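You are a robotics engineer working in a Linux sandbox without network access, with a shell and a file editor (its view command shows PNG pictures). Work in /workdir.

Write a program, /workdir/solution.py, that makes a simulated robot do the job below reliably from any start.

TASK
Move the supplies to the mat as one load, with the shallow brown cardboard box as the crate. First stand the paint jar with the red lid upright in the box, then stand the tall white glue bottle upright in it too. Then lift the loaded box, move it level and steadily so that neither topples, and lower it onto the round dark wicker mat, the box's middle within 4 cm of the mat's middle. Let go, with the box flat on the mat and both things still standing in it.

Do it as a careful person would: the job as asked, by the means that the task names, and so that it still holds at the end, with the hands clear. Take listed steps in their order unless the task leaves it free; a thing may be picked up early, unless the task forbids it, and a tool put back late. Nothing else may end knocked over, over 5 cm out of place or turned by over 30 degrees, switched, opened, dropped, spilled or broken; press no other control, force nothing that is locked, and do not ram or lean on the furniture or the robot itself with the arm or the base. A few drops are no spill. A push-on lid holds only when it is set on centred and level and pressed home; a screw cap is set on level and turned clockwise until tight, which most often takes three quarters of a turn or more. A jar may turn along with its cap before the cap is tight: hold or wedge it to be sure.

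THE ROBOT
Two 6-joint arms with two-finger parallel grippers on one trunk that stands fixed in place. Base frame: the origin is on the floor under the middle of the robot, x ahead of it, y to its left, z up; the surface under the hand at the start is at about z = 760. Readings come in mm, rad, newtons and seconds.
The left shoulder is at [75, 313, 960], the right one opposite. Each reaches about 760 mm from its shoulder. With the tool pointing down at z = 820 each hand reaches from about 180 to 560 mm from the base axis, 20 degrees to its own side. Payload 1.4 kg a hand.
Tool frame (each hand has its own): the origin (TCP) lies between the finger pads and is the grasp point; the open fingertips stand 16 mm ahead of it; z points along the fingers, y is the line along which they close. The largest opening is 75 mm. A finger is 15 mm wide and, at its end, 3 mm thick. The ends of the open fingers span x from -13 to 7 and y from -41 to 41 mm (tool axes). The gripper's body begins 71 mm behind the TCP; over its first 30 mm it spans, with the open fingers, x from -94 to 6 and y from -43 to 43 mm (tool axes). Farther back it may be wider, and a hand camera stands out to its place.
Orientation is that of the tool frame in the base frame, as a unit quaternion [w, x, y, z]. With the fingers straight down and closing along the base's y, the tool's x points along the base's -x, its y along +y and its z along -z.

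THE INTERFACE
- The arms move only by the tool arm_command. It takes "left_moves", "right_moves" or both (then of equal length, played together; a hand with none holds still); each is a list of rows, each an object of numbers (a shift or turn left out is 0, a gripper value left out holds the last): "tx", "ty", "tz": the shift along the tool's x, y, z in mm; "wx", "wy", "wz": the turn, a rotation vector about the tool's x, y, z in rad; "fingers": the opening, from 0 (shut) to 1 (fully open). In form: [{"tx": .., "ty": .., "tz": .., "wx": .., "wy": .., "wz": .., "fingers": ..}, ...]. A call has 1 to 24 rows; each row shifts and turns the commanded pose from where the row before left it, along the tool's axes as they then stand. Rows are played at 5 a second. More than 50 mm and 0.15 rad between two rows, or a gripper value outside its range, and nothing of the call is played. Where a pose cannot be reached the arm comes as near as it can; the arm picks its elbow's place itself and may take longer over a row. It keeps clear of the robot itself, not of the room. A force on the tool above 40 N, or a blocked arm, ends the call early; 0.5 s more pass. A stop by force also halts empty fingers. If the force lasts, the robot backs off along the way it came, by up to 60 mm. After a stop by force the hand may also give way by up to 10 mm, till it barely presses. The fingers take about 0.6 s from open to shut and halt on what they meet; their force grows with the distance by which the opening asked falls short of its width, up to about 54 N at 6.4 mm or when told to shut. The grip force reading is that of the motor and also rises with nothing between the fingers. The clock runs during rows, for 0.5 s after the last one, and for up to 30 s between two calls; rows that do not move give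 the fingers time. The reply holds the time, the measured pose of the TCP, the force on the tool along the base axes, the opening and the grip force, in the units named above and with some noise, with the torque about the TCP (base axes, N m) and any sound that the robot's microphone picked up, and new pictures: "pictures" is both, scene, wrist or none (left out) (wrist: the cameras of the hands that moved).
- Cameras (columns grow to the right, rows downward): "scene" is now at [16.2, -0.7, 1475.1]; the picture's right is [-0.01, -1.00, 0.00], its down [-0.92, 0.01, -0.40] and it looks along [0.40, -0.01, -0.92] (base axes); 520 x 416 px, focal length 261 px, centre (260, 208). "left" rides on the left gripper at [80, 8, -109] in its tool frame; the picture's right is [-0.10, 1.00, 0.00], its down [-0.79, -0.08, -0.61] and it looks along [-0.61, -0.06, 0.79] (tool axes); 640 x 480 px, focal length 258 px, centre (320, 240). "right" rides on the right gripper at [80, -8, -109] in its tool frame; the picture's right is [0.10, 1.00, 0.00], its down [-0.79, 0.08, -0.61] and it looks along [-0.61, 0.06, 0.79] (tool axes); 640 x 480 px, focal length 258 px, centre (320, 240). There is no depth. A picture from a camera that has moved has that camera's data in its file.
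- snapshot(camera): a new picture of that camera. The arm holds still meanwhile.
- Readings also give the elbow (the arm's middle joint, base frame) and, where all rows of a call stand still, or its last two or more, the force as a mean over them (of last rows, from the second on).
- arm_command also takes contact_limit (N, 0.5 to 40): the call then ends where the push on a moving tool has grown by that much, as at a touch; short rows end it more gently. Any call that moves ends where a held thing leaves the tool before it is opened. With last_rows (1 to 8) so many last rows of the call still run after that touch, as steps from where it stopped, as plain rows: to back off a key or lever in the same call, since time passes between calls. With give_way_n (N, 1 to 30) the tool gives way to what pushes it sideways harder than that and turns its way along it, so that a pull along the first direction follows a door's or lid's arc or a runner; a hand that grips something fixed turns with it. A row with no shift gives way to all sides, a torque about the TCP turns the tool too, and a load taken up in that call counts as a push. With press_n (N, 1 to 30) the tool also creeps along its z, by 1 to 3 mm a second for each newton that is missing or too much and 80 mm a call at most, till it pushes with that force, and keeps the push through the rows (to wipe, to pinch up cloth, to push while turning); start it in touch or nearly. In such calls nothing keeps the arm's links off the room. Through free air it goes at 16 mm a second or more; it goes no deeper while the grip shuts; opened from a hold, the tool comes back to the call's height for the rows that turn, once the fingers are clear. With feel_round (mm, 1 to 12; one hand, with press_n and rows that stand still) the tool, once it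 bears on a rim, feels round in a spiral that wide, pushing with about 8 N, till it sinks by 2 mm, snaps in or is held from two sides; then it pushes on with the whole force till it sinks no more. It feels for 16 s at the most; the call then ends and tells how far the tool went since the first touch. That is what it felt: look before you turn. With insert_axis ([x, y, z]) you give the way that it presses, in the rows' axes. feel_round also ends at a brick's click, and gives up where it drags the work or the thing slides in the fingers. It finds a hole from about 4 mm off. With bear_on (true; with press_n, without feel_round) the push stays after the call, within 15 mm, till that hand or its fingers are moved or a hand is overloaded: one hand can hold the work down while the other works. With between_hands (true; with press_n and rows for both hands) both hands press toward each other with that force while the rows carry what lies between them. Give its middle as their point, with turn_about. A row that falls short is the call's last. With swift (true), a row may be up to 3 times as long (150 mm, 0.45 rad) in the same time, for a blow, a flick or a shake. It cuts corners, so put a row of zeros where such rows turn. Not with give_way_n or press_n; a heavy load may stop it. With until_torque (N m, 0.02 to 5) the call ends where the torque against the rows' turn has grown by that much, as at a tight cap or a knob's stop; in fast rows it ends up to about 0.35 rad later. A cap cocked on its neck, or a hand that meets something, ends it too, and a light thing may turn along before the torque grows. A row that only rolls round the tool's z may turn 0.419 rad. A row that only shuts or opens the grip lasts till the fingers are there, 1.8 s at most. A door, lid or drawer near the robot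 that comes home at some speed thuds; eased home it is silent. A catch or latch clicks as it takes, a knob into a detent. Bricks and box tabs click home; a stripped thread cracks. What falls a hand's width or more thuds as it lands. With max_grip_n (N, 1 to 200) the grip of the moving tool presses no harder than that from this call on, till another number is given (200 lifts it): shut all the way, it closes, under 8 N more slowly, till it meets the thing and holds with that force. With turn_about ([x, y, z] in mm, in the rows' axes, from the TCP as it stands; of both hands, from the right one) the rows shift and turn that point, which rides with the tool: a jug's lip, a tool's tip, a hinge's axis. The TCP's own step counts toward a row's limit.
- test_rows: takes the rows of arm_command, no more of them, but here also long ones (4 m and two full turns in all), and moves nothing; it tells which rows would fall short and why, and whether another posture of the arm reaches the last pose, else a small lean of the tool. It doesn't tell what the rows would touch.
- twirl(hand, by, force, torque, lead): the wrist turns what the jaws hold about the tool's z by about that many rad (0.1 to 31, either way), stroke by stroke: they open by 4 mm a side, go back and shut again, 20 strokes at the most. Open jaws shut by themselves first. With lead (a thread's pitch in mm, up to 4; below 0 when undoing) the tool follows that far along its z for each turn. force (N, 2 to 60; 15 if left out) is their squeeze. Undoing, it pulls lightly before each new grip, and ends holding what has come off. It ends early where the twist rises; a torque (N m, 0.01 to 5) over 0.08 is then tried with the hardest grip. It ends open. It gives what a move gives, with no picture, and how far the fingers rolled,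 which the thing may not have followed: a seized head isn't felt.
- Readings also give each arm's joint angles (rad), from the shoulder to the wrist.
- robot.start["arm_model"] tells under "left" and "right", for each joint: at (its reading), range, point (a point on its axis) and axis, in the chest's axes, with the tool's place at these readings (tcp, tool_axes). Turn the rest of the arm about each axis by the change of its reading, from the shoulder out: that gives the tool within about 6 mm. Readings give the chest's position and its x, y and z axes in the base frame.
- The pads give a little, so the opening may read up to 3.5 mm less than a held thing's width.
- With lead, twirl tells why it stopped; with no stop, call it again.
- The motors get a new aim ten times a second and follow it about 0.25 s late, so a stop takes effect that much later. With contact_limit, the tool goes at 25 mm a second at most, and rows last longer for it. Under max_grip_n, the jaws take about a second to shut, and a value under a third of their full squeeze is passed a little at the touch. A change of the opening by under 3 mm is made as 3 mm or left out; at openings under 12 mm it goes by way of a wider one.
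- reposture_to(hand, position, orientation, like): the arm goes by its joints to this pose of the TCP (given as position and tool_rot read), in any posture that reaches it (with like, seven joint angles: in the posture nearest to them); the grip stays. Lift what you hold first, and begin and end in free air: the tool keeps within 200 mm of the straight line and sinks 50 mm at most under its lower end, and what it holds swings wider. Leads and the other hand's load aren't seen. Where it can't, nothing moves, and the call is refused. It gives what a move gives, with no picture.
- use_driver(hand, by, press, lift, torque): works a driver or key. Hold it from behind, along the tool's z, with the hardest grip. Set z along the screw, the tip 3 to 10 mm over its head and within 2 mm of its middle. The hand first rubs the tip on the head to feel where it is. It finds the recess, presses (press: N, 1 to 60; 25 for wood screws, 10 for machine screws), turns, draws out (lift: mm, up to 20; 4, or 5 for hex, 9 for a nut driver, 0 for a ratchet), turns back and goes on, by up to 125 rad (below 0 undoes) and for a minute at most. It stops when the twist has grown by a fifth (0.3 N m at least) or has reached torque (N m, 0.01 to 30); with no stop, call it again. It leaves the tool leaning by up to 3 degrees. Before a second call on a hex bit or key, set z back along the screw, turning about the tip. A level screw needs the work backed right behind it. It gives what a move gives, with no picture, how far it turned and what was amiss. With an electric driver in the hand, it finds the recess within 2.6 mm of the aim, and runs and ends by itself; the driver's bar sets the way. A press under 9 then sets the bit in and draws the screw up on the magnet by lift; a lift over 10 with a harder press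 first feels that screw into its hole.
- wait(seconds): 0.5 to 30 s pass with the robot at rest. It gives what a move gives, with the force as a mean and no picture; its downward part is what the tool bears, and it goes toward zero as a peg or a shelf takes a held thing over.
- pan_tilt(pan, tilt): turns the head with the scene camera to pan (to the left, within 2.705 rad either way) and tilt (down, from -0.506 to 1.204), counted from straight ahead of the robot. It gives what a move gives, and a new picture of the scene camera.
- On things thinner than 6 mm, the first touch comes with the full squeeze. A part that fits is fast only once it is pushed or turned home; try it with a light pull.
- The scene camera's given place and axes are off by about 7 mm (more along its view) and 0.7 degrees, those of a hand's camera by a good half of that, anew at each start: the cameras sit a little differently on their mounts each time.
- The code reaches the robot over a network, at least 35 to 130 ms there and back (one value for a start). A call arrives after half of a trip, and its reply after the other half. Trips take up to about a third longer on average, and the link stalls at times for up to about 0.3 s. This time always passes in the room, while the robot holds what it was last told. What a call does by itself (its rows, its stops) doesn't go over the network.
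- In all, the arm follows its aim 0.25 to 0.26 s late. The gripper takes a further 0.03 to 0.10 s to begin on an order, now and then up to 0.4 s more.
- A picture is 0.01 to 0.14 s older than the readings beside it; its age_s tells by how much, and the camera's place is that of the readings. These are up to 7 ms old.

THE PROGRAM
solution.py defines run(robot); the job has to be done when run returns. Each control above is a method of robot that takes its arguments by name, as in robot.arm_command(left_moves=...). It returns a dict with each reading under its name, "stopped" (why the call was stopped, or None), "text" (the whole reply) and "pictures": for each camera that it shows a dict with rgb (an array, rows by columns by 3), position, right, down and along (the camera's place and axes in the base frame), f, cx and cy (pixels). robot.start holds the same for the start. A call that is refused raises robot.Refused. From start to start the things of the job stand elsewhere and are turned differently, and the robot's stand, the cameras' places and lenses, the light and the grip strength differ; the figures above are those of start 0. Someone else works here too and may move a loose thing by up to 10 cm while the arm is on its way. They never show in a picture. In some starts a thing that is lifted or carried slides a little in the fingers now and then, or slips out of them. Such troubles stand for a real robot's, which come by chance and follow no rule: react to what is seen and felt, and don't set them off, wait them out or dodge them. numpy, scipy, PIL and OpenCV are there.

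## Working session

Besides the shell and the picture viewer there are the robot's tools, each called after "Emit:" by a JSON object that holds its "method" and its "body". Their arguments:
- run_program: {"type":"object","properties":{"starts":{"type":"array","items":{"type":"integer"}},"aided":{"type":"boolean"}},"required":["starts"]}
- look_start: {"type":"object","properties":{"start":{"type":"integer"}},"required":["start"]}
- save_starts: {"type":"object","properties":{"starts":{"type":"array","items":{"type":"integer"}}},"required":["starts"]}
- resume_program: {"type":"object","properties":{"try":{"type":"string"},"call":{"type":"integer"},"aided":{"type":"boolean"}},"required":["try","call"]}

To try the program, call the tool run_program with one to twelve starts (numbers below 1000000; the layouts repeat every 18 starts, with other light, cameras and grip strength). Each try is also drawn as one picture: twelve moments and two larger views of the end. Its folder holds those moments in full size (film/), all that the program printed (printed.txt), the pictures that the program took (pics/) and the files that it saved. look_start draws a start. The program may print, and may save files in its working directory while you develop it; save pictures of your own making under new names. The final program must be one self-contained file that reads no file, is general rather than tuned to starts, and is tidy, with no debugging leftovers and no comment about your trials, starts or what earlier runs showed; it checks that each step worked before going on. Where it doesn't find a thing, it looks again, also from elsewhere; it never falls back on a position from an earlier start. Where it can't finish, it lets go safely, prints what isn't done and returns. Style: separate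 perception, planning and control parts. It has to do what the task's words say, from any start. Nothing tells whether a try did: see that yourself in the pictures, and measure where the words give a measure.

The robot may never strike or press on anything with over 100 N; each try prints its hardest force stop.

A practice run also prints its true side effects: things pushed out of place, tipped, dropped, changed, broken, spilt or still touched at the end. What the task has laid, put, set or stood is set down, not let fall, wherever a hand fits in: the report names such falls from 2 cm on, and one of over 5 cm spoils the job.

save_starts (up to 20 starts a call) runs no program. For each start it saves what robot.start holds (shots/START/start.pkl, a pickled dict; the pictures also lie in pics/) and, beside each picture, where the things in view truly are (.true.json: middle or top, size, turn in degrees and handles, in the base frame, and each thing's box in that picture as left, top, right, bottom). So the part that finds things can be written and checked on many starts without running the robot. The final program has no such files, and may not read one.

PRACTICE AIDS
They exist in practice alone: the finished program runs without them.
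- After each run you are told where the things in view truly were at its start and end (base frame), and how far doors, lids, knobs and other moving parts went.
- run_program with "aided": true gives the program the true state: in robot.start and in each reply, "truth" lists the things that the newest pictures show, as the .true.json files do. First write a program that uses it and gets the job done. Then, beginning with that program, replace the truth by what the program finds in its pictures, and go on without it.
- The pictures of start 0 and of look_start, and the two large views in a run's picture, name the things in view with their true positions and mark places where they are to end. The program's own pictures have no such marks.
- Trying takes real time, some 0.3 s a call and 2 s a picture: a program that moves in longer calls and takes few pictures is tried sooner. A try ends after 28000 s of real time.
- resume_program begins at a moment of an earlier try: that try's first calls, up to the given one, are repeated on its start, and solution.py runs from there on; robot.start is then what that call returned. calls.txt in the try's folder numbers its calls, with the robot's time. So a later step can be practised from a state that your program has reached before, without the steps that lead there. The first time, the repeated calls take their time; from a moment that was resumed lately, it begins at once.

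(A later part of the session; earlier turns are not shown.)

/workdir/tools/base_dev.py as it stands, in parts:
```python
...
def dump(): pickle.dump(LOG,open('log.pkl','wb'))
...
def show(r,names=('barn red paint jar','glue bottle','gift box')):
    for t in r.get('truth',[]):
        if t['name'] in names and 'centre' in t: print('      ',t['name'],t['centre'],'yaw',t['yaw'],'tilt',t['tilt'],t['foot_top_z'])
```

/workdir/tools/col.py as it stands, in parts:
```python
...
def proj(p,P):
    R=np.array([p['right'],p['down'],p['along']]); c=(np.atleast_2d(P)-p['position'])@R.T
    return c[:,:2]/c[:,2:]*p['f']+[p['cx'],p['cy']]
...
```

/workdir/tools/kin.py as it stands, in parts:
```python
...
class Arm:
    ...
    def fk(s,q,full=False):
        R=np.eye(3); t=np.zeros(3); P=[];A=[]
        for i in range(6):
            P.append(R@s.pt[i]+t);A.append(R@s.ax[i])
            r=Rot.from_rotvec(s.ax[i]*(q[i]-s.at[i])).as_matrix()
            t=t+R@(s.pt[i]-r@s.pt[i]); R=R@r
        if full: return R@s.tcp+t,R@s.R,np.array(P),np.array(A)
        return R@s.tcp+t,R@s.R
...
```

View /workdir/view/a.png

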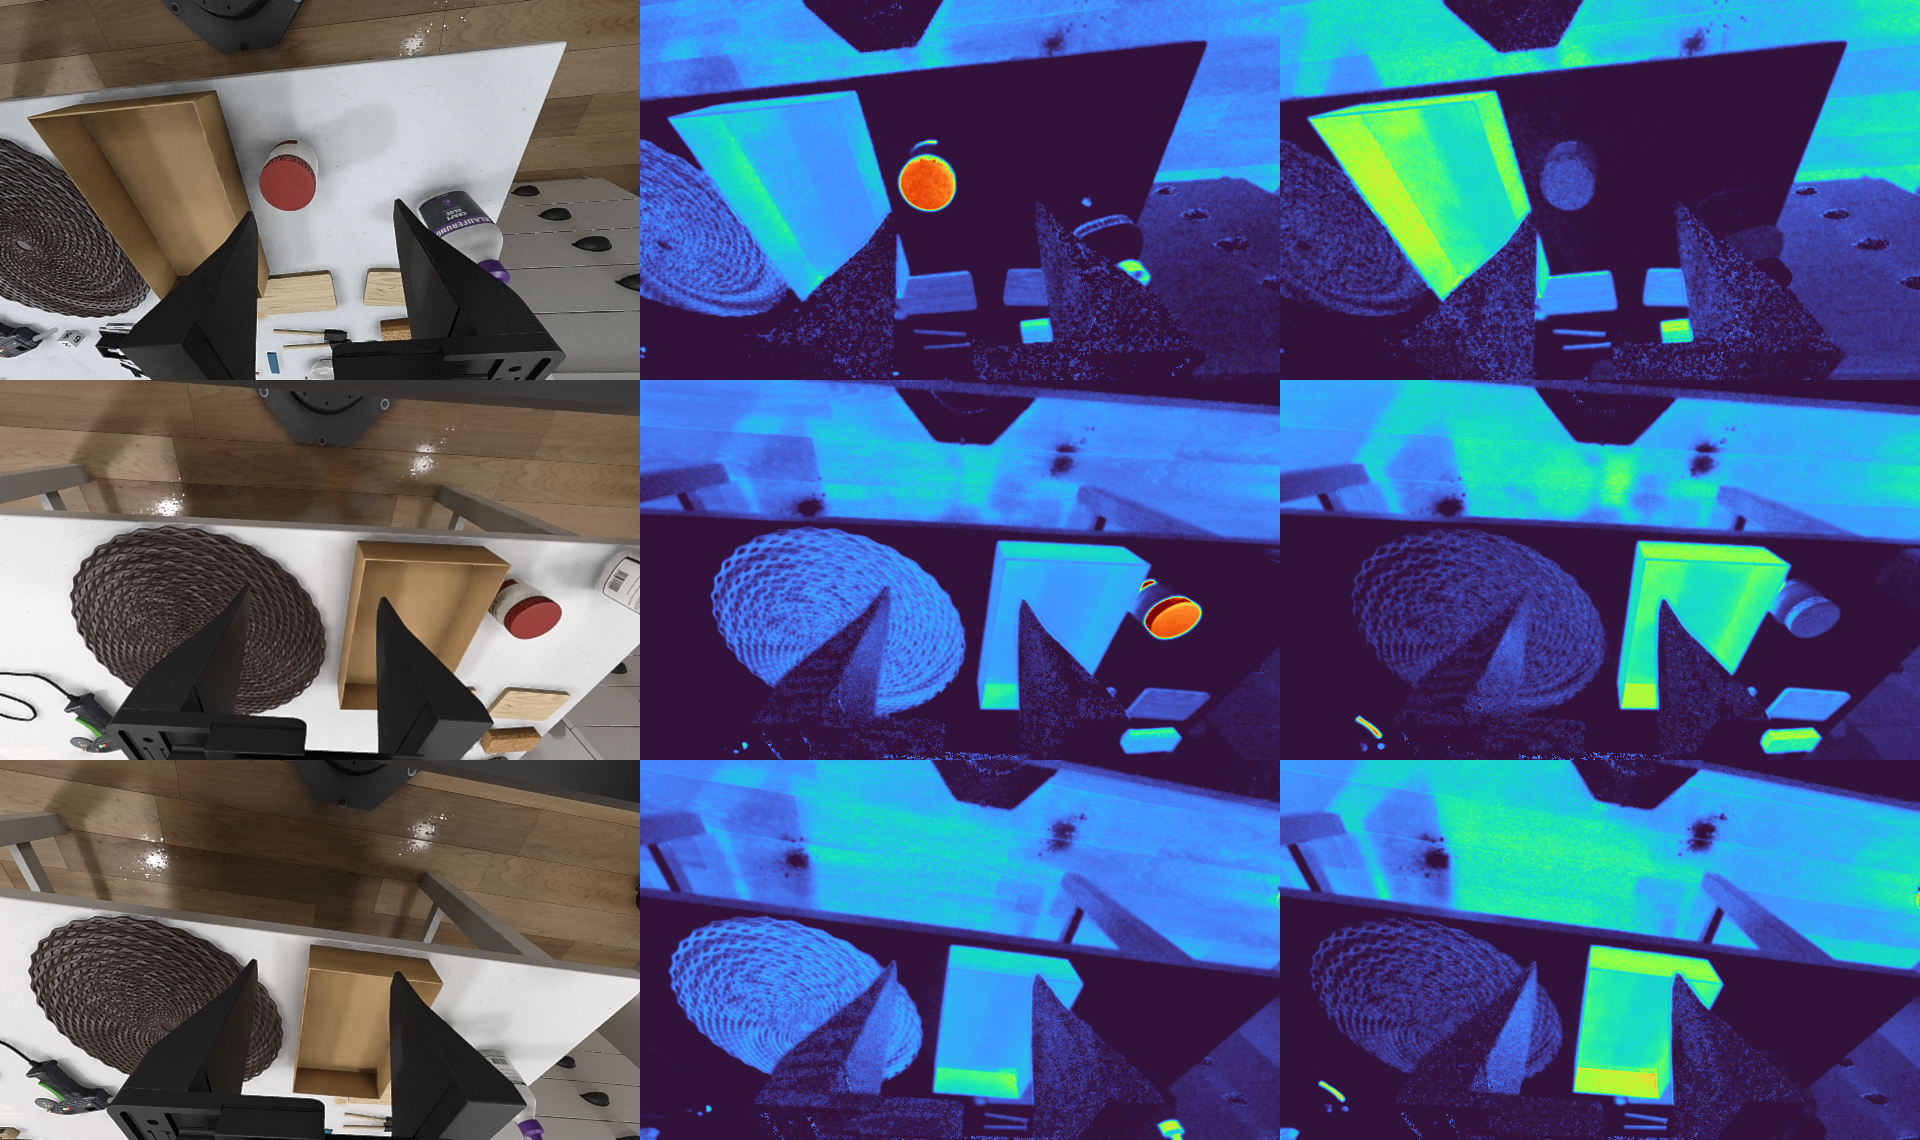

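```bash
cd /workdir && cat > tools/vis.py <<'E'
import numpy as np, cv2
from scipy.spatial.transform import Rotation as Rot
def rot(v): return cv2.Rodrigues(np.asarray(v,float))[0]
def ramp(x,a,b): return np.clip((x-a)/(b-a),0,1)
class View:
    def __init__(s,p):
        s.place=np.array(p['position'],float); a=np.array([p['right'],p['down'],p['along']],float).T
        u,_,vt=np.linalg.svd(a); s.axes=u@vt
        s.f=p['f']; s.c=np.array([p['cx'],p['cy']]); rgb=p['rgb']; s.rgb=rgb
        x=rgb[::3,::3].reshape(-1,3).astype(np.float32)+1
        x=x[(x.max(1)<251)&(x.min(1)>0.72*x.max(1))]; w=np.median(x[x.sum(1)>=np.median(x.sum(1))],0)
        s.colour=(cv2.GaussianBlur(rgb.astype(np.float32),(0,0),0.7)+3)/(w+3)
        def ch(c): return np.log(c[...,0]/c[...,1]),np.log(c[...,1]/c[...,2]),c.mean(2)
        rg,gb,v=ch(s.colour)
        s.m=dict(card=ramp(gb,.18,.3)*ramp(rg,.08,.15)*ramp(rg-gb,.2,.05)*ramp(v,.1,.16),
          red=ramp(rg-np.abs(gb),.15,.4)*ramp(v,.06,.1),
          purple=ramp(-gb,.2,.45)*ramp(rg,0.05,.2)*ramp(v,.06,.1))
        rg,gb,v2=ch(cv2.GaussianBlur(s.colour,(0,0),2))
        s.m['wicker']=ramp(v,.75,.55)*ramp(rg,.03,.08)*ramp(rg,.4,.3)*ramp(np.abs(gb),.22,.15)*ramp(v2,.1,.15)
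def project(v,place,axes,P):
    c=(P-place)@axes
    return c[...,:2]/np.maximum(c[...,2:],1)*v.f+v.c
def sample(img,xy):
    return cv2.remap(img,xy[...,0].astype(np.float32),xy[...,1].astype(np.float32),cv2.INTER_LINEAR,borderMode=cv2.BORDER_REPLICATE)
def ring(r,z,n=48,r2=None):
    a=np.arange(n)*2*np.pi/n; return np.c_[r*np.cos(a),(r2 or r)*np.sin(a),np.full(n,z)]
def outline(v,place,axes,P,gap=4):
    """weights of silhouette samples of convex hull of P: idx a, idx b, t, normal"""
    c=(P-place)@axes
    keep=np.flatnonzero(c[:,2]>15)
    if len(keep)<3: return None
    uv=project(v,place,axes,P)
    h=keep[cv2.convexHull(uv[keep].astype(np.float32),returnPoints=False)[:,0]]
    a,b=h,np.roll(h,-1); d=uv[b]-uv[a]; ln=np.linalg.norm(d,axis=1)+1e-9
    cum=np.r_[0,np.cumsum(ln)]; s=np.arange(gap/2,cum[-1],gap)[:3000]
    k=np.searchsorted(cum,s)-1; t=(s-cum[k])/ln[k]
    za,zb=c[a[k],2],c[b[k],2]; t=t*za/(t*za+(1-t)*zb)
    n=np.c_[d[:,1],-d[:,0]]/ln[:,None]
    if ((uv[a]-uv[h].mean(0))*n).sum()<0: n=-n
    return a[k],b[k],t[:,None],n[k]
def edges(v,member,uv,n,reach):
    s=np.arange(-reach-4,reach+5.); xy=uv[:,None]+s[None,:,None]*n[:,None]
    m=sample(v.m[member],xy); H,W=v.colour.shape[:2]
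    drop=(m[:,:-8]+m[:,1:-7]+m[:,2:-6]-m[:,6:-2]-m[:,7:-1]-m[:,8:])/3
    drop=drop+.1*(m[:,3:-5]-m[:,5:-3])
    k=np.argmax(drop*(1-.3*np.abs(s[4:-4])/reach),1); i=np.arange(len(uv))
    ok=drop[i,k]>.5; off=s[4:-4][k]
    t=np.arange(-3,3.01,.5); xy=uv[:,None]+(off[:,None]+t)[...,None]*n[:,None]
    c=sample(v.colour,xy); ax=c[:,-1]-c[:,0]
    g=np.maximum(np.einsum('ijk,ik->ij',np.diff(c,axis=1),ax),0)**3+1e-12
    off=off+(g*(t[1:]+t[:-1])/2).sum(1)/g.sum(1)
    e=uv+off[:,None]*n
    ok&=(e>4).all(1)&(e<[W-5,H-5]).all(1)
    ok&=c[:,-1].max(1)>0.17
    return e,ok
def fit(v,scene,x0,sigma,reaches=(24,12,6,3,3),draw=None):
    """scene(x)-> place, axes, [(member,points)]"""
    x=np.array(x0,float); sigma=np.array(sigma,float)
    for reach in reaches:
        pl,ax,sol=scene(x); obs=[]
        for j,(mem,P) in enumerate(sol):
            o=outline(v,pl,ax,P)
            if o is None: continue
            a,b,t,n=o; uv=project(v,pl,ax,P[a]*(1-t)+P[b]*t)
            inn=(uv>2).all(1)&(uv<np.array(v.colour.shape[1::-1])-3).all(1)
            if inn.sum()<3: continue
            a,b,t,n,uv=a[inn],b[inn],t[inn],n[inn],uv[inn]
            e,ok=edges(v,mem,uv,n,reach); obs.append((j,a[ok],b[ok],t[ok],n[ok],e[ok],2.5 if mem=='wicker' else 1))
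        def res(x):
            pl,ax,sol=scene(x)
            return np.concatenate([((project(v,pl,ax,sol[j][1][a]*(1-t)+sol[j][1][b]*t)-e)*n).sum(1)/w for j,a,b,t,n,e,w in obs]+[np.zeros(0)])
        for it in range(5):
            r=res(x); Jm=np.array([(res(x+d*1e-3)-r)*1e3 for d in np.diag(sigma)]).T
            sc=max(reach/3/(1+it*.3),.6); w=1/(1+(r/sc)**2)**1/(2*sc)**2
            Hs=Jm.T@(Jm*w[:,None])+np.eye(len(x))
            x=x-sigma*np.linalg.solve(Hs,Jm.T@(w*r)+(x-x0)/sigma)
    r=res(x)
    if draw is not None:
        pl,ax,sol=scene(x)
        for mem,P in sol:
            o=outline(v,pl,ax,P,2)
            if o is None: continue
            a,b,t,n=o
            for u in project(v,pl,ax,P[a]*(1-t)+P[b]*t):
                if abs(u).max()<2000: cv2.circle(draw,(int(round(u[0])),int(round(u[1]))),0,(0,255,0),-1)
    return x,np.sqrt(np.diag(np.linalg.inv(Hs)))*sigma,r
BOX=np.array([[x,y,z] for x in(-140,140) for y in(-85,85) for z in(0,60)],float)
def placed(P,t,foot=None):
    return P@rot([0,0,np.radians(t['yaw'])]).T+[t['centre'][0],t['centre'][1],t['foot_top_z'][0]]
E
cat > tools/calib.py <<'E'
import sys,pickle; sys.path.insert(0,'tools')
from vis import *
from PIL import Image
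np.set_printoptions(precision=1,suppress=True,linewidth=180,sign=' ')
def q2R(q): return Rot.from_quat([q[1],q[2],q[3],q[0]]).as_matrix()
out=[]
for s in [0,2,3,5,10,11]:
    L=pickle.load(open(f'runs/004_start{s}/log.pkl','rb')); th={}; ims=[]
    for tag,side,cp,cR,r in L:
        for t in r.get('truth',[]):
            if 'centre' in t: th[t['name']]=t
        if tag=='scene': th0=dict(th)
        if tag=='shut': continue
        for cam,p in r.get('pictures',{}).items():
            if len(th)<4 or 'glue bottle' not in th: continue
            v=View(p)
            tcp=np.array(r[cam+'_position']) if cam!='scene' else v.place
            sol=[('card',placed(BOX,th['gift box'])),('wicker',placed(np.r_[ring(191,1),ring(191,6)],th['wicker mat'])),
                 ('red',placed(np.r_[ring(31,54),ring(31,68)],th['barn red paint jar'])),('purple',placed(np.r_[ring(15,129),ring(15,146)],th['glue bottle']))]
            def scene(x):
                R=rot(np.radians(x[3:])); return tcp+x[:3]+R@(v.place-tcp),R@v.axes,sol
            d=v.rgb.copy()
            x,sd,res=fit(v,scene,np.zeros(6),[15]*3+[4]*3,reaches=(36,24,12,6,3,3),draw=d)
            if cam!='scene': ims.append(cv2.resize(d,(480,360),interpolation=cv2.INTER_AREA))
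            out.append((s,cam,r[cam+'_joint angles'] if cam!='scene' else None,tcp,q2R(r[cam+'_tool_rot']) if cam!='scene' else None,x,sd,v.place,v.axes,r.get(cam+'_force'),r.get(cam+'_ft_torque')))
            if s in(2,5): print(s,cam[0],tcp.round(),x,'sd',sd,(abs(res)<1).sum(),len(res),'%.2f'%np.median(abs(res)))
    if s==2: Image.fromarray(np.vstack([np.hstack(ims[i*4:i*4+4]) for i in range(3)])).save('view/a.png')
pickle.dump(out,open('view/calib.pkl','wb'))
E
python3 tools/calib.py
```

```text
2 s [  13.   -3. 1473.] [-1.4 -5.4  2.7  0.8 -1.1  0.8] sd [ 8.3  7.7  7.1  0.5  0.7  0.4] 113 127 0.25
2 r [ 266.  -68. 1002.] [ 11.1 -14.8  -2.1  -3.7   1.3   3.7] sd [ 1.1  0.9  0.9  0.1  0.3  0.1] 266 303 0.44
2 l [ 353.  254.  976.] [ 2.9  8.1  2.1  1.5  2.4 -0.8] sd [ 0.7  0.7  0.7  0.2  0.2  0.1] 213 280 0.38
2 s [  28.   -0. 1486.] [ 0.1 -6.   2.   0.9 -1.   0.7] sd [ 8.8  7.3  6.8  0.5  0.7  0.3] 138 141 0.29
2 l [  400.   301.  1032.] [-5.1  1.2  1.5  2.2  1.6  0.3] sd [ 0.8  0.7  0.7  0.2  0.2  0.1] 189 242 0.35
2 l [  401.   252.  1028.] [-1.   4.9  3.7  2.5  2.3  0.2] sd [ 0.7  0.5  0.9  0.2  0.2  0.1] 229 288 0.42
2 l [  367.   395.  1003.] [-2.8 -0.3 -2.8 -0.2  2.4  0.1] sd [ 1.   0.5  0.9  0.1  0.2  0.1] 189 229 0.35
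2 l [  449.   252.  1001.] [ 2.6  2.   0.5  1.8  2.9 -0.3] sd [ 0.7  0.5  0.6  0.1  0.1  0.1] 200 223 0.27
2 l [ 384.  217.  997.] [ 1.1  8.1 -2.3  1.8  2.  -0.4] sd [ 0.5  0.4  0.3  0.1  0.2  0.1] 256 366 0.41
2 l [  440.   100.  1002.] [ 8.5 10.8 -3.   2.3  2.3 -0.1] sd [ 1.9  0.7  0.5  0.2  0.3  0.2] 218 257 0.27
2 l [  440.    60.  1001.] [11.2  2.  -9.9  2.   2.5 -0.3] sd [ 2.   1.3  1.6  0.2  0.3  0.2] 176 191 0.22
2 l [ 442.   61.  906.] [ 5.4 12.9 -2.3  2.7  1.7  0.3] sd [ 1.1  0.2  0.3  0.1  0.2  0.1] 213 234 0.25
2 l [ 441.   60.  990.] [ 0.6 11.6 -2.4  3.3  1.  -0.5] sd [ 3.   1.2  0.5  0.3  0.5  0.3] 150 187 0.38
2 r [ 400. -252. 1001.] [11.8 -5.1 -6.5 -2.4  3.8  3.8] sd [ 1.9  0.7  0.8  0.1  0.3  0.2] 260 311 0.41
2 r [ 419.  -42. 1001.] [  2.6 -11.3  -5.6  -4.6   1.1   1.7] sd [ 2.7  0.7  0.5  0.1  0.4  0.3] 218 247 0.23
2 r [ 420.  -40. 1002.] [ 3.6 -8.4 -6.8 -4.   1.   2.2] sd [ 0.9  0.6  0.5  0.2  0.2  0.1] 273 331 0.32
2 r [422. -24. 908.] [  6.3 -11.6  -6.3  -4.8   1.3   2. ] sd [ 1.6  0.3  0.4  0.1  0.2  0.1] 200 243 0.18
2 r [440. -22. 856.] [ 8.  -9.3 -6.  -4.8  1.8  2.3] sd [ 1.5  0.2  0.4  0.1  0.2  0.1] 179 222 0.17
2 r [ 490. -337.  853.] [  4.4  -2.1 -12.8  -1.3   2.7   2.6] sd [ 4.9  2.9  2.3  0.5  0.5  1. ] 170 181 0.34
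5 s [  36.  -11. 1496.] [-0.3 -3.2  3.4 -0.   0.6  0.4] sd [  8.1  10.    7.3   0.7   0.7   0.4] 91 98 0.25
5 r [ 319. -101.  977.] [ 1.2 -3.  -3.7  0.3  0.1  3.4] sd [ 0.8  0.7  0.8  0.1  0.2  0.1] 257 329 0.51
5 l [ 366.  206.  977.] [ 3.6  3.1  6.1 -2.1  1.9  1. ] sd [ 0.8  0.7  1.1  0.2  0.2  0.1] 225 252 0.28
5 s [  28.   -0. 1486.] [ 1.6 -6.8  4.6  0.2  0.8  0.3] sd [ 7.2  6.7  6.2  0.4  0.6  0.3] 152 158 0.30
5 l [  400.   300.  1029.] [-0.5  2.   5.7 -2.4  0.7  0.3] sd [ 0.7  0.5  1.1  0.1  0.2  0.1] 191 232 0.26
5 l [  400.   252.  1028.] [-0.3  2.2  4.1 -2.2  1.1  0.1] sd [ 0.8  0.4  0.7  0.1  0.2  0.1] 226 287 0.30
5 l [ 421.  324.  998.] [ 0.2  2.5  5.2 -2.7  0.4 -0.4] sd [ 0.7  0.4  0.8  0.1  0.1  0.1] 219 281 0.38
5 l [ 449.  253.  999.] [ 1.6  3.   8.3 -2.4  0.8  0.5] sd [ 0.5  0.4  0.6  0.1  0.1  0.1] 205 237 0.27
5 l [  399.   185.  1001.] [ 0.6  3.3  1.9 -2.   1.7 -0.2] sd [ 0.7  0.4  0.5  0.1  0.2  0.1] 260 349 0.43
5 l [  490.    50.  1002.] [ 9.7  6.3 -1.3 -1.4  3.1 -0.3] sd [ 1.7  0.5  0.5  0.1  0.3  0.1] 249 276 0.24
5 l [  490.     9.  1003.] [10.7 -0.3 -3.8 -1.3  3.1 -1. ] sd [ 2.   1.2  1.5  0.2  0.3  0.2] 174 190 0.25
5 l [ 491.   10.  906.] [ 6.7 10.4 -0.2 -1.1  3.  -0.5] sd [ 1.   0.2  0.2  0.1  0.2  0.1] 231 258 0.27
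5 l [ 492.    9.  996.] [-0.6  7.7 -2.7 -0.4  2.2 -1.4] sd [ 3.   1.   0.5  0.2  0.5  0.2] 155 185 0.37
5 r [ 398. -252. 1000.] [10.3 -4.2 -4.9  0.3  0.7  4. ] sd [ 1.4  0.7  0.7  0.1  0.2  0.1] 294 348 0.36
5 r [ 466.  -92. 1001.] [-2.1 -3.9 -5.  -1.  -0.3  2.7] sd [ 2.7  0.7  0.5  0.1  0.4  0.3] 213 243 0.24
5 r [ 469.  -90. 1003.] [-1.5 -1.7 -6.7 -0.3 -0.7  3. ] sd [ 1.   0.7  0.6  0.2  0.2  0.1] 260 316 0.36
5 r [471. -75. 903.] [ 2.4 -3.5 -5.9 -0.9  0.   3. ] sd [ 1.6  0.3  0.3  0.1  0.2  0.1] 202 242 0.18
5 r [491. -75. 856.] [ 5.1 -1.4 -6.4 -0.9  0.2  3.3] sd [ 1.5  0.2  0.4  0.1  0.2  0.1] 188 230 0.17
5 r [ 539. -384.  854.] [  6.6  -3.1 -11.3   0.4  -0.6   3.6] sd [ 5.3  3.2  2.7  0.6  0.5  1. ] 174 181 0.32
```

View /workdir/view/a.png

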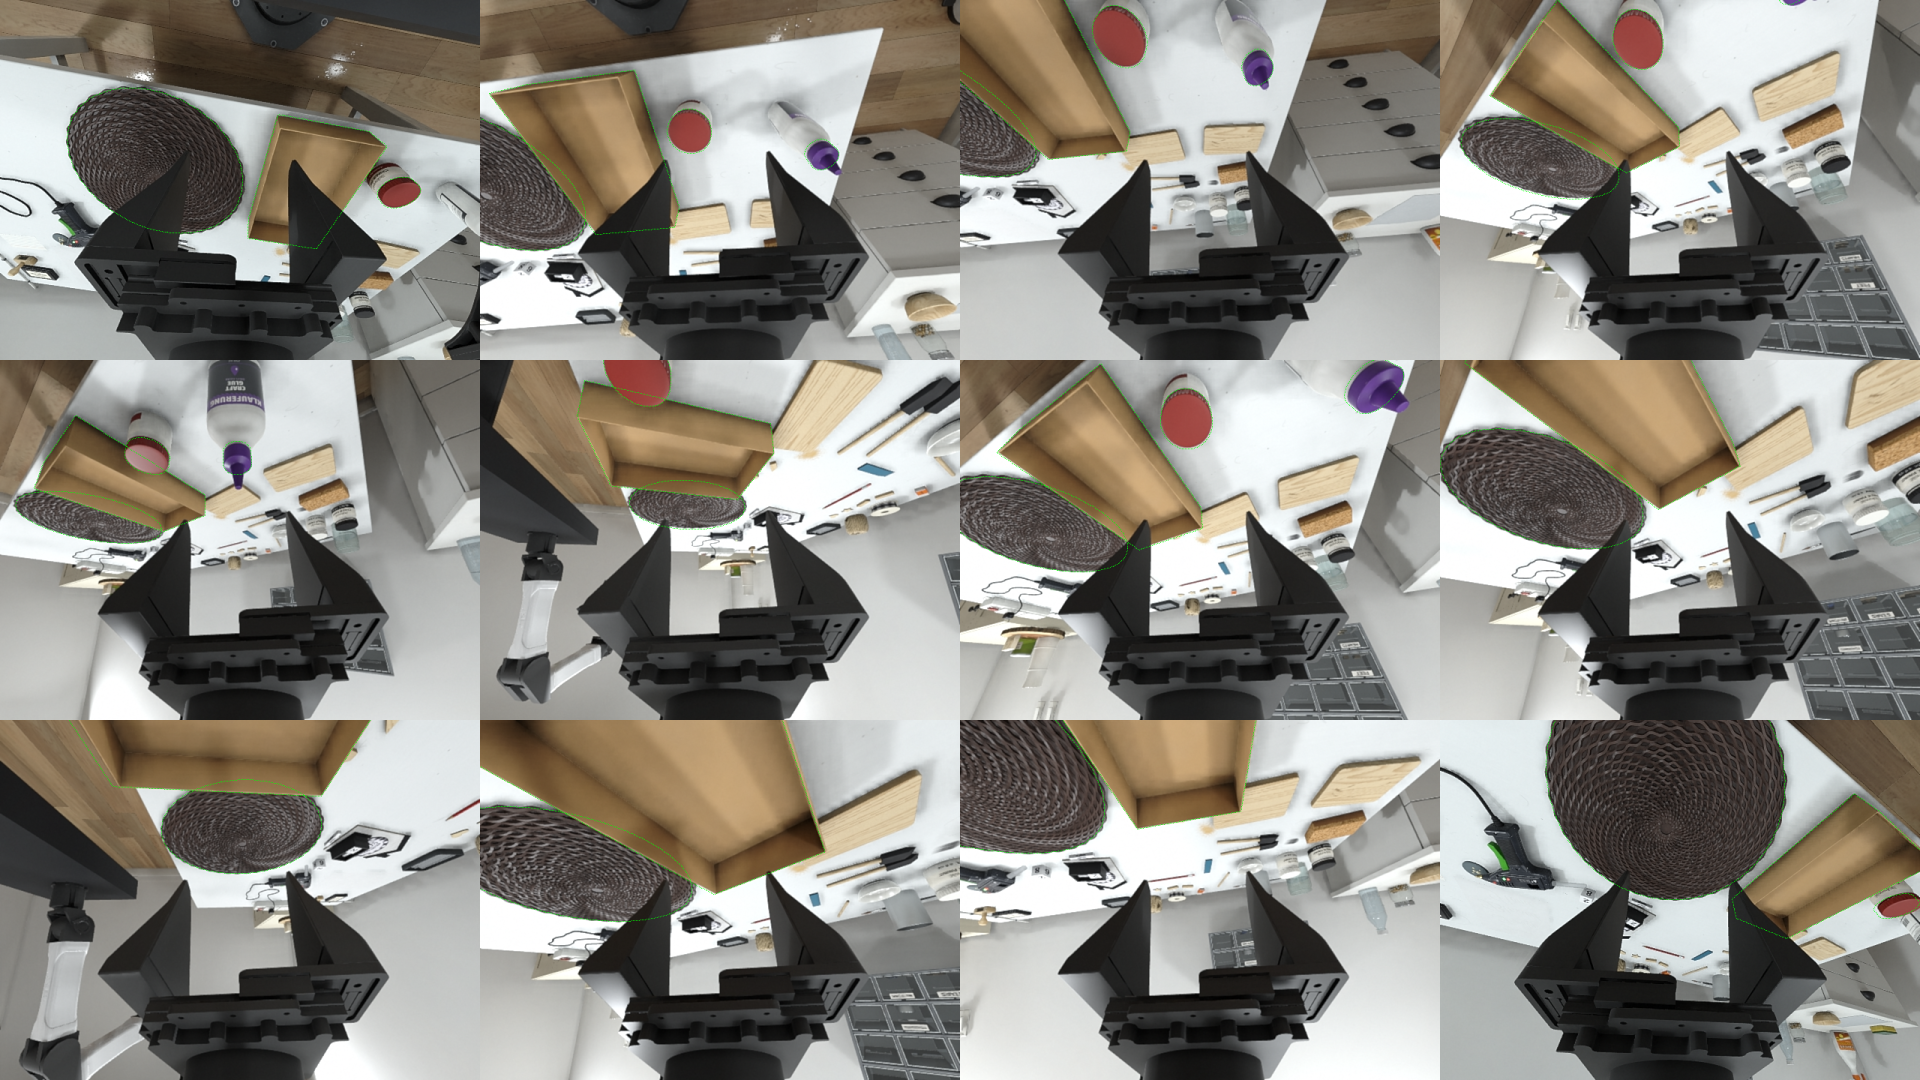

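```bash
cd /workdir && cat > tools/dims.py <<'E'
import sys,pickle; sys.path.insert(0,'tools')
from vis import *
from PIL import Image
np.set_printoptions(precision=2,suppress=True,linewidth=180,sign=' ')
X=[];S=[]
d0=np.array([191,6, 31,54,68, 15,129,146, 6.5,3,175])
for s in [0,2,3,5,10,11]:
    L=pickle.load(open(f'runs/004_start{s}/log.pkl','rb')); th={}
    for tag,side,cp,cR,r in L:
        for t in r.get('truth',[]):
            if 'centre' in t: th[t['name']]=t
        if tag=='shut': continue
        for cam,p in r.get('pictures',{}).items():
            if len(th)<4 or 'glue bottle' not in th or cam=='scene': continue
            v=View(p); v.c=v.c-.5
            tcp=np.array(r[cam+'_position'])
            def scene(x):
                R=rot(np.radians(x[3:6])); d=d0+x[6:]
                sol=[('card',placed(BOX,th['gift box'])),('wicker',placed(np.r_[ring(d[0],1),ring(d[0],d[1])],th['wicker mat'])),
                 ('red',placed(np.r_[ring(d[2],d[3]),ring(d[2],d[4])],th['barn red paint jar'])),('purple',placed(np.r_[ring(d[5],d[6]),ring(d[5],d[7])],th['glue bottle'])),
                 ('purple',placed(np.r_[ring(d[8],150,16),ring(d[9],d[10],16)],th['glue bottle']))]
                return tcp+x[:3]+R@(v.place-tcp),R@v.axes,sol
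            x,sd,res=fit(v,scene,np.zeros(6+len(d0)),[15]*3+[4]*3+[4,1,2,4,.3,2,4,4,2,2,.3],reaches=(36,24,12,6,3,3))
            X.append(x[6:]+d0);S.append(sd[6:])
X=np.array(X);S=np.array(S);w=1/S**2
print((X*w).sum(0)/w.sum(0)); print(np.median(X,0)); print(X.std(0))
ims=[]
for s in [2]:
    L=pickle.load(open(f'runs/004_start{s}/log.pkl','rb'))
    for t in (L[-7],L[-1]): ims.append(cv2.resize((255*(t[4]['pictures']['right']['rgb'][180:420,80:560]/255)**.6).astype(np.uint8),None,fx=3,fy=3,interpolation=cv2.INTER_CUBIC))
Image.fromarray(np.vstack(ims)).save('view/a.png')
E
python3 tools/dims.py
```

```text
[ 195.08    5.97   30.22   52.9    67.99   14.38  132.77  147.73    7.17    3.25  175.  ]
[ 194.34    5.98   30.43   53.91   68.     15.    129.    146.      6.5     3.    175.  ]
[ 1.83  0.29  0.42  1.03  0.06  0.33  2.03  1.03  0.4   0.16  0.01]
```

View /workdir/view/a.png

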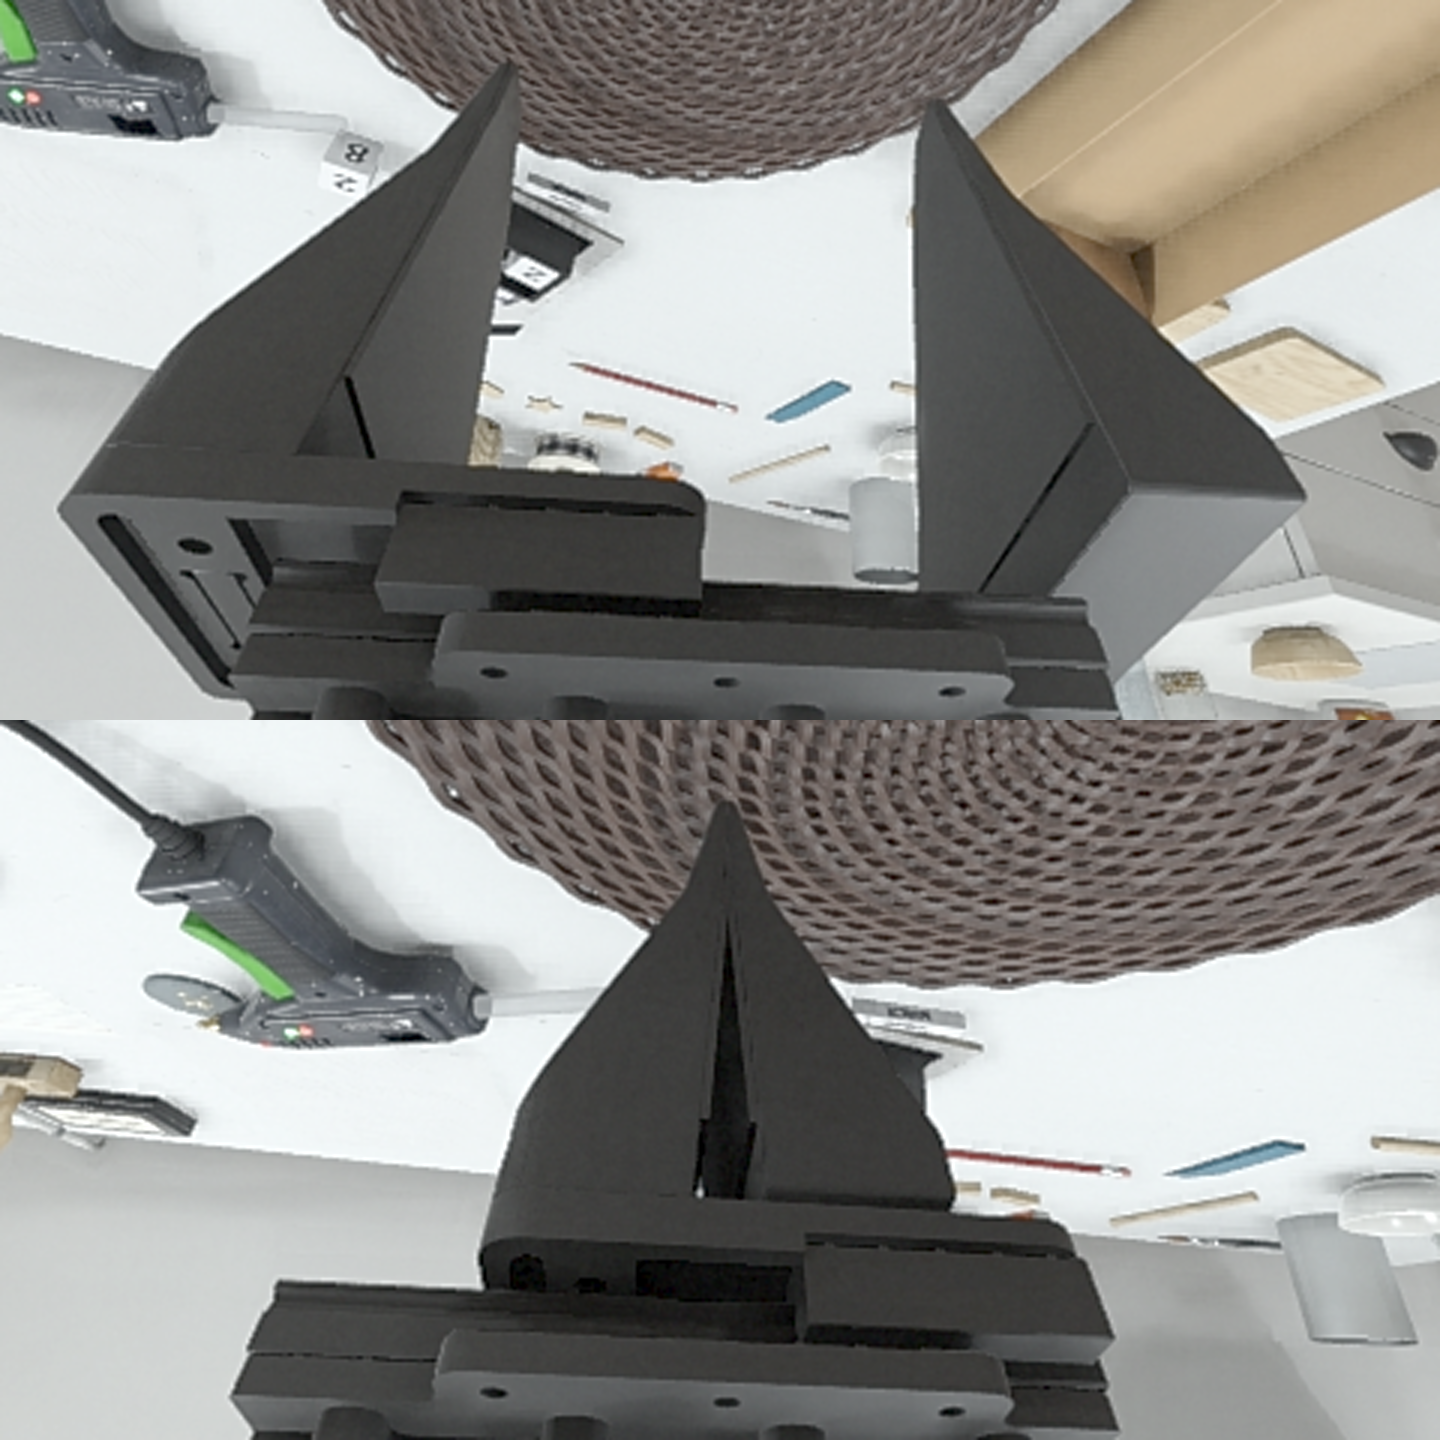

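```bash
cd /workdir && cat > tools/stiff.py <<'E'
import sys,pickle; sys.path.insert(0,'tools')
from kin import *
np.set_printoptions(precision=3,suppress=True,linewidth=180,sign=' ')
def q2R(q): return Rot.from_quat([q[1],q[2],q[3],q[0]]).as_matrix()
for s in [0,2,3,5,10,11]:
    L=pickle.load(open(f'runs/004_start{s}/log.pkl','rb')); st=L[0][4]
    for side in ['left','right']:
        A=Arm(st,side); D=[];T=[];E=[];DQ=[]; prev=np.array(st[side+'_joint angles'])[J]
        for tag,sd,cp,cR,r in L:
            if sd!=side: continue
            q=np.array(r[side+'_joint angles'])[J]
            p,R,P,Ax=A.fk(q,True)
            Jm=np.vstack([np.cross(Ax,p-P).T,Ax.T])
            e=np.r_[cp-r[side+'_position'],Rot.from_matrix(cR@q2R(r[side+'_tool_rot']).T).as_rotvec()]
            E.append(np.linalg.norm(p-r[side+'_position']))
            D.append(np.linalg.solve(Jm,e)); T.append(-Jm.T@np.r_[np.array(r[side+'_force'])/1000,r[side+'_ft_torque']]); DQ.append(q-prev); prev=q
        D=np.array(D);T=np.array(T);DQ=np.array(DQ)
        k=[np.polyfit(D[:,j],T[:,j],1) for j in range(6)]
        print(s,side[0],'fk err %.1f'%max(E),'kp',np.array([a[0] for a in k]).round(1),'off',np.array([a[1] for a in k]).round(2),'fric',np.median(D*np.sign(DQ),0),'mean',D.mean(0))
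        if s==2 and side=='left':
            for d,t,dq in zip(D,T,DQ): print('    ',d,t.round(2),dq.round(2))
E
python3 tools/stiff.py
```

```text
0 l fk err 0.7 kp [ 20.6 -15.3 126.  -38.9 -13.9  13.8] off [-0.05 -0.46 -0.85 -0.92 -0.04 -0.01] fric [ 0.004  0.008  0.001  0.007  0.005  0.004] mean [-0.     0.003 -0.004 -0.001 -0.003 -0.002]
0 r fk err 0.7 kp [ 55.  -11.4  48.1 -22.2 -18.7   7.5] off [ 0.02 -0.12 -0.54 -0.54  0.01  0.  ] fric [ 0.003  0.005  0.01   0.008  0.004  0.006] mean [-0.002  0.005 -0.004 -0.    -0.002 -0.003]
2 l fk err 0.7 kp [ 29.8  -4.2 115.2 -32.6 -21.5  12.5] off [-0.19 -0.5  -0.94 -0.75  0.02 -0.07] fric [ 0.002  0.008  0.003  0.002  0.004  0.004] mean [ 0.     0.002 -0.003  0.001 -0.002 -0.002]
     [-0.001 -0.009  0.011 -0.012  0.001 -0.002] [-0.27  0.38  1.55  1.05  0.11 -0.04] [ 0.05 -0.45  0.28 -0.33  0.09  0.03]
     [ 0.     0.002 -0.007 -0.003 -0.002 -0.001] [-0.26 -1.35 -3.05 -1.77  0.15 -0.12] [-0.69  0.03 -0.01 -0.03 -0.08 -0.14]
     [-0.009  0.011 -0.011 -0.001 -0.006 -0.01 ] [-0.32 -0.9  -2.21 -1.39  0.18 -0.08] [-0.64  0.08 -0.07 -0.01 -0.06 -0.1 ]
     [-0.002  0.012 -0.014  0.002 -0.001 -0.003] [ 0.01 -0.83 -2.25 -1.39 -0.02 -0.03] [ 0.64 -0.09  0.08  0.    0.06  0.1 ]
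     [ 0.002  0.002  0.005 -0.002 -0.003 -0.009] [ 0.05 -0.5  -2.03 -1.55 -0.04 -0.02] [ 0.5   0.29 -0.34  0.21 -0.01 -0.01]
     [ 0.008 -0.013  0.011 -0.009  0.001 -0.004] [ 0.13 -0.01  0.43  0.4  -0.1  -0.06] [ 0.1  -0.04  0.06 -0.06 -0.17 -0.38]
     [-0.004  0.003  0.009 -0.002 -0.01  -0.004] [-0.49  0.3  -0.28 -0.5   0.22 -0.18] [-0.55 -0.15  0.28 -0.13 -0.32 -0.5 ]
     [ 0.004  0.01  -0.007  0.003 -0.006 -0.003] [-1.25 -1.24 -3.03 -2.05  0.07 -0.4 ] [ 0.39  0.34 -0.37  0.16 -0.17 -0.31]
     [ 0.001 -0.011  0.     0.009  0.003  0.004] [ 0.61 -0.56 -1.   -0.45 -0.32  0.17] [ 0.3  -0.2   0.2  -0.1   0.62  1.08]
     [ 0.002  0.006 -0.003  0.002  0.004  0.002] [ 0.26  0.55  1.27  0.91 -0.05 -0.01] [ 0.24  0.29 -0.36 -0.03  0.02  0.06]
     [-0.002  0.008 -0.007  0.008 -0.005 -0.003] [-1.24 -1.12 -3.02 -2.28  0.26 -0.44] [-0.05  0.01  0.04 -0.07 -0.53 -0.8 ]
     [ 0.004  0.012  0.003 -0.002  0.004  0.008] [-0.09  0.81  0.63  0.11  0.05  0.07] [ 0.13  0.02  0.33 -0.43  0.57  0.87]
     [ 0.001 -0.015 -0.014  0.017  0.005  0.008] [ 0.55 -1.17 -0.84 -0.11 -0.01  0.03] [ 0.1  -0.09 -0.17  0.22  0.38  0.5 ]
     [ 0.001  0.003 -0.009  0.01  -0.003 -0.002] [-0.2  -1.01 -2.07 -1.1   0.12 -0.03] [-1.17 -0.47  0.31  0.21 -0.39 -0.52]
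     [-0.006  0.005 -0.003 -0.006 -0.004 -0.004] [-0.38 -0.98 -2.54 -1.62  0.15 -0.13] [-0.64  0.08 -0.08  0.01 -0.06 -0.1 ]
2 r fk err 0.9 kp [ 56.3   4.6 120.8 -71.3 -10.4  16.5] off [-0.03 -0.22  0.27 -0.26 -0.04  0.02] fric [ 0.002  0.011  0.009  0.004  0.003  0.003] mean [ 0.001  0.008 -0.008  0.003 -0.001 -0.001]
3 l fk err 0.9 kp [ 45.7 -27.8 113.6   7.  -15.5  25. ] off [-0.11 -0.52 -0.7  -0.88 -0.03 -0.04] fric [ 0.005  0.006  0.005  0.005  0.007  0.005] mean [ 0.001  0.003 -0.006  0.001  0.     0.   ]
3 r fk err 0.9 kp [ 64.2  26.6 109.5 -46.2 -16.   11.4] off [ 0.05 -0.41 -0.09 -0.53 -0.01  0.03] fric [ 0.003  0.008  0.006  0.002  0.004  0.004] mean [ 0.     0.006 -0.007  0.001  0.001 -0.002]
5 l fk err 0.8 kp [-12.1 -33.9  72.  -47.8  -2.6  14.4] off [ 0.03 -0.31 -0.83 -0.81 -0.03  0.01] fric [ 0.003  0.006  0.005  0.005  0.006  0.004] mean [ 0.001  0.002 -0.002 -0.    -0.    -0.002]
5 r fk err 0.8 kp [ 38.2 -21.  101.4 -79.8  -8.   14.5] off [-0.08 -0.33 -0.86 -0.96  0.02  0.01] fric [ 0.002  0.007  0.003  0.003  0.004  0.004] mean [-0.     0.005 -0.004 -0.    -0.001 -0.002]
10 l fk err 0.9 kp [ 44.1 -29.3 149.2  -8.8 -14.4   7.8] off [ 0.01 -0.23 -0.23 -0.4  -0.02 -0.01] fric [ 0.004  0.008  0.007  0.004  0.004  0.005] mean [-0.001  0.004 -0.003 -0.002 -0.002 -0.001]
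10 r fk err 0.8 kp [  87.5  -17.2  180.2 -210.1  -12.    10.6] off [-0.09 -0.46  0.06 -0.74 -0.    0.03] fric [ 0.002  0.009  0.007  0.     0.005  0.006] mean [ 0.001  0.006 -0.007  0.001 -0.    -0.002]
11 l fk err 0.7 kp [ -7.  -42.4 104.  -84.8   2.5   6.3] off [-0.02 -0.24 -0.31 -0.5  -0.04  0.  ] fric [ 0.002  0.003  0.003  0.006  0.005  0.003] mean [-0.001  0.001 -0.003 -0.002 -0.001 -0.   ]
11 r fk err 0.9 kp [  2.3 -46.3  53.  -27.3 -12.3  -7.7] off [ 0.05 -0.2  -0.7  -0.71  0.01 -0.01] fric [ 0.001  0.006  0.01   0.002  0.004  0.002] mean [-0.001  0.003 -0.005  0.001  0.    -0.002]
```

```bash
cd /workdir && cat > tools/fingers.py <<'E'
import sys,pickle; sys.path.insert(0,'tools')
from vis import *
import vis
from PIL import Image
np.set_printoptions(precision=2,suppress=True,linewidth=180,sign=' ')
def q2R(q): return Rot.from_quat([q[1],q[2],q[3],q[0]]).as_matrix()
# y is measured outward from the pad plane
V0=np.array([[6.5,0,15],[6.5,2.5,15],[-3,0,13],[6.5,7,-11],[-15,0,-11],[6.5,22.5,-53],[6.5,22.5,-72],[-62,0,-72]],float)
def model(V,w=75):
    out=[]
    for sg in(-1,1):
        P=V*[1,sg,1]+[0,sg*w/2,0]
        out+=[('black',P[[0,1,2,3,4]]),('black',P[[3,4,5,6,7]])]
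    return out
views=[]
for i in range(18):
    s=pickle.load(open(f'shots/{i}/start.pkl','rb'))
    for side in('left','right'):
        v=View(s['pictures'][side]); v.c=v.c-.5
        c=v.colour; v.m['black']=ramp(c.max(2),.4,.27)*ramp(c.max(2)-c.min(2),.075,.045)
        R=q2R(s[side+'_tool_rot']); views.append((v,R.T@(v.place-s[side+'_position']),R.T@v.axes,side))
print(np.array([x[1] for x in views[:4]]),views[0][2].T,views[1][2].T)
V=V0.copy()
for it in range(4):
    T=[];D=[];W=[];ims=[];N=[]
    for v,pl,ax,side in views:
        d=v.rgb.copy()
        x,sd,r=fit(v,lambda x:(pl+x[:3],rot(np.radians(x[3:]))@ax,model(V)),np.zeros(6),[4]*3+[.3]*3,reaches=(20,10,5,3,3),draw=d)
        T.append(x); N.append(((abs(r)<1).sum(),len(r))); ims.append(d[180:380,90:560])
    T=np.array(T); m=T.mean(0); print('mean',m,'sd',T.std(0),'inl',np.mean(N,0),np.min(N,0))
    for (v,pl,ax,side),x in zip(views,T):
        x=x-m*[1,0,1,0,1,0]
        y,sd,r=fit(v,lambda y:(pl+x[:3],rot(np.radians(x[3:]))@ax,model(V+y.reshape(-1,3))),np.zeros(V.size),np.tile([1.5,1.5,1.5],len(V))*np.where(V0[:,1:2]==0,[1,.001,1],[.001,1,1]).ravel(),reaches=(8,4,3))
        D.append(y)
    V=V+np.median(D,0).reshape(-1,3)
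print(V); print(T[::2].mean(0),T[1::2].mean(0))
Image.fromarray(np.vstack([np.hstack(ims[i*4:i*4+4]) for i in range(4)])).save('view/a.png')
E
python3 tools/fingers.py
```

```text
[[  80.      8.35 -108.96]
 [  79.7    -8.27 -108.33]
 [  80.13    8.81 -109.24]
 [  79.68   -7.96 -108.4 ]] [[-0.1   1.   -0.  ]
 [-0.79 -0.08 -0.61]
 [-0.61 -0.06  0.79]] [[ 0.1   1.   -0.  ]
 [-0.79  0.08 -0.61]
 [-0.61  0.06  0.79]]
mean [-0.6  -0.03 -2.3  -0.06  0.39 -0.03] sd [ 3.25  2.27  2.3   0.16  0.17  0.08] inl [  77.81  178.58] [ 12  34]
mean [ 0.18  0.07 -1.36  0.04  0.13 -0.05] sd [ 3.27  2.33  2.8   0.19  0.1   0.11] inl [ 106.56  178.39] [ 12  31]
mean [-0.04  0.06 -0.39  0.02  0.08 -0.05] sd [ 3.22  2.29  3.26  0.21  0.12  0.12] inl [ 131.83  180.61] [ 13  29]
mean [-0.15  0.12 -0.16  0.01  0.06 -0.05] sd [ 3.16  2.32  3.3   0.23  0.14  0.13] inl [ 133.97  182.72] [ 18  33]
[[  6.35  -0.    15.07]
 [  6.5    2.47  14.84]
 [ -4.72  -0.    14.58]
 [  6.5    7.05 -11.14]
 [-20.94  -0.    -3.94]
 [  6.5   23.13 -49.94]
 [  6.5   23.01 -70.66]
 [-65.09  -0.   -71.98]]
[-0.26  0.01 -0.12  0.05  0.13  0.  ] [-0.05  0.22 -0.2  -0.02 -0.02 -0.1 ]
```

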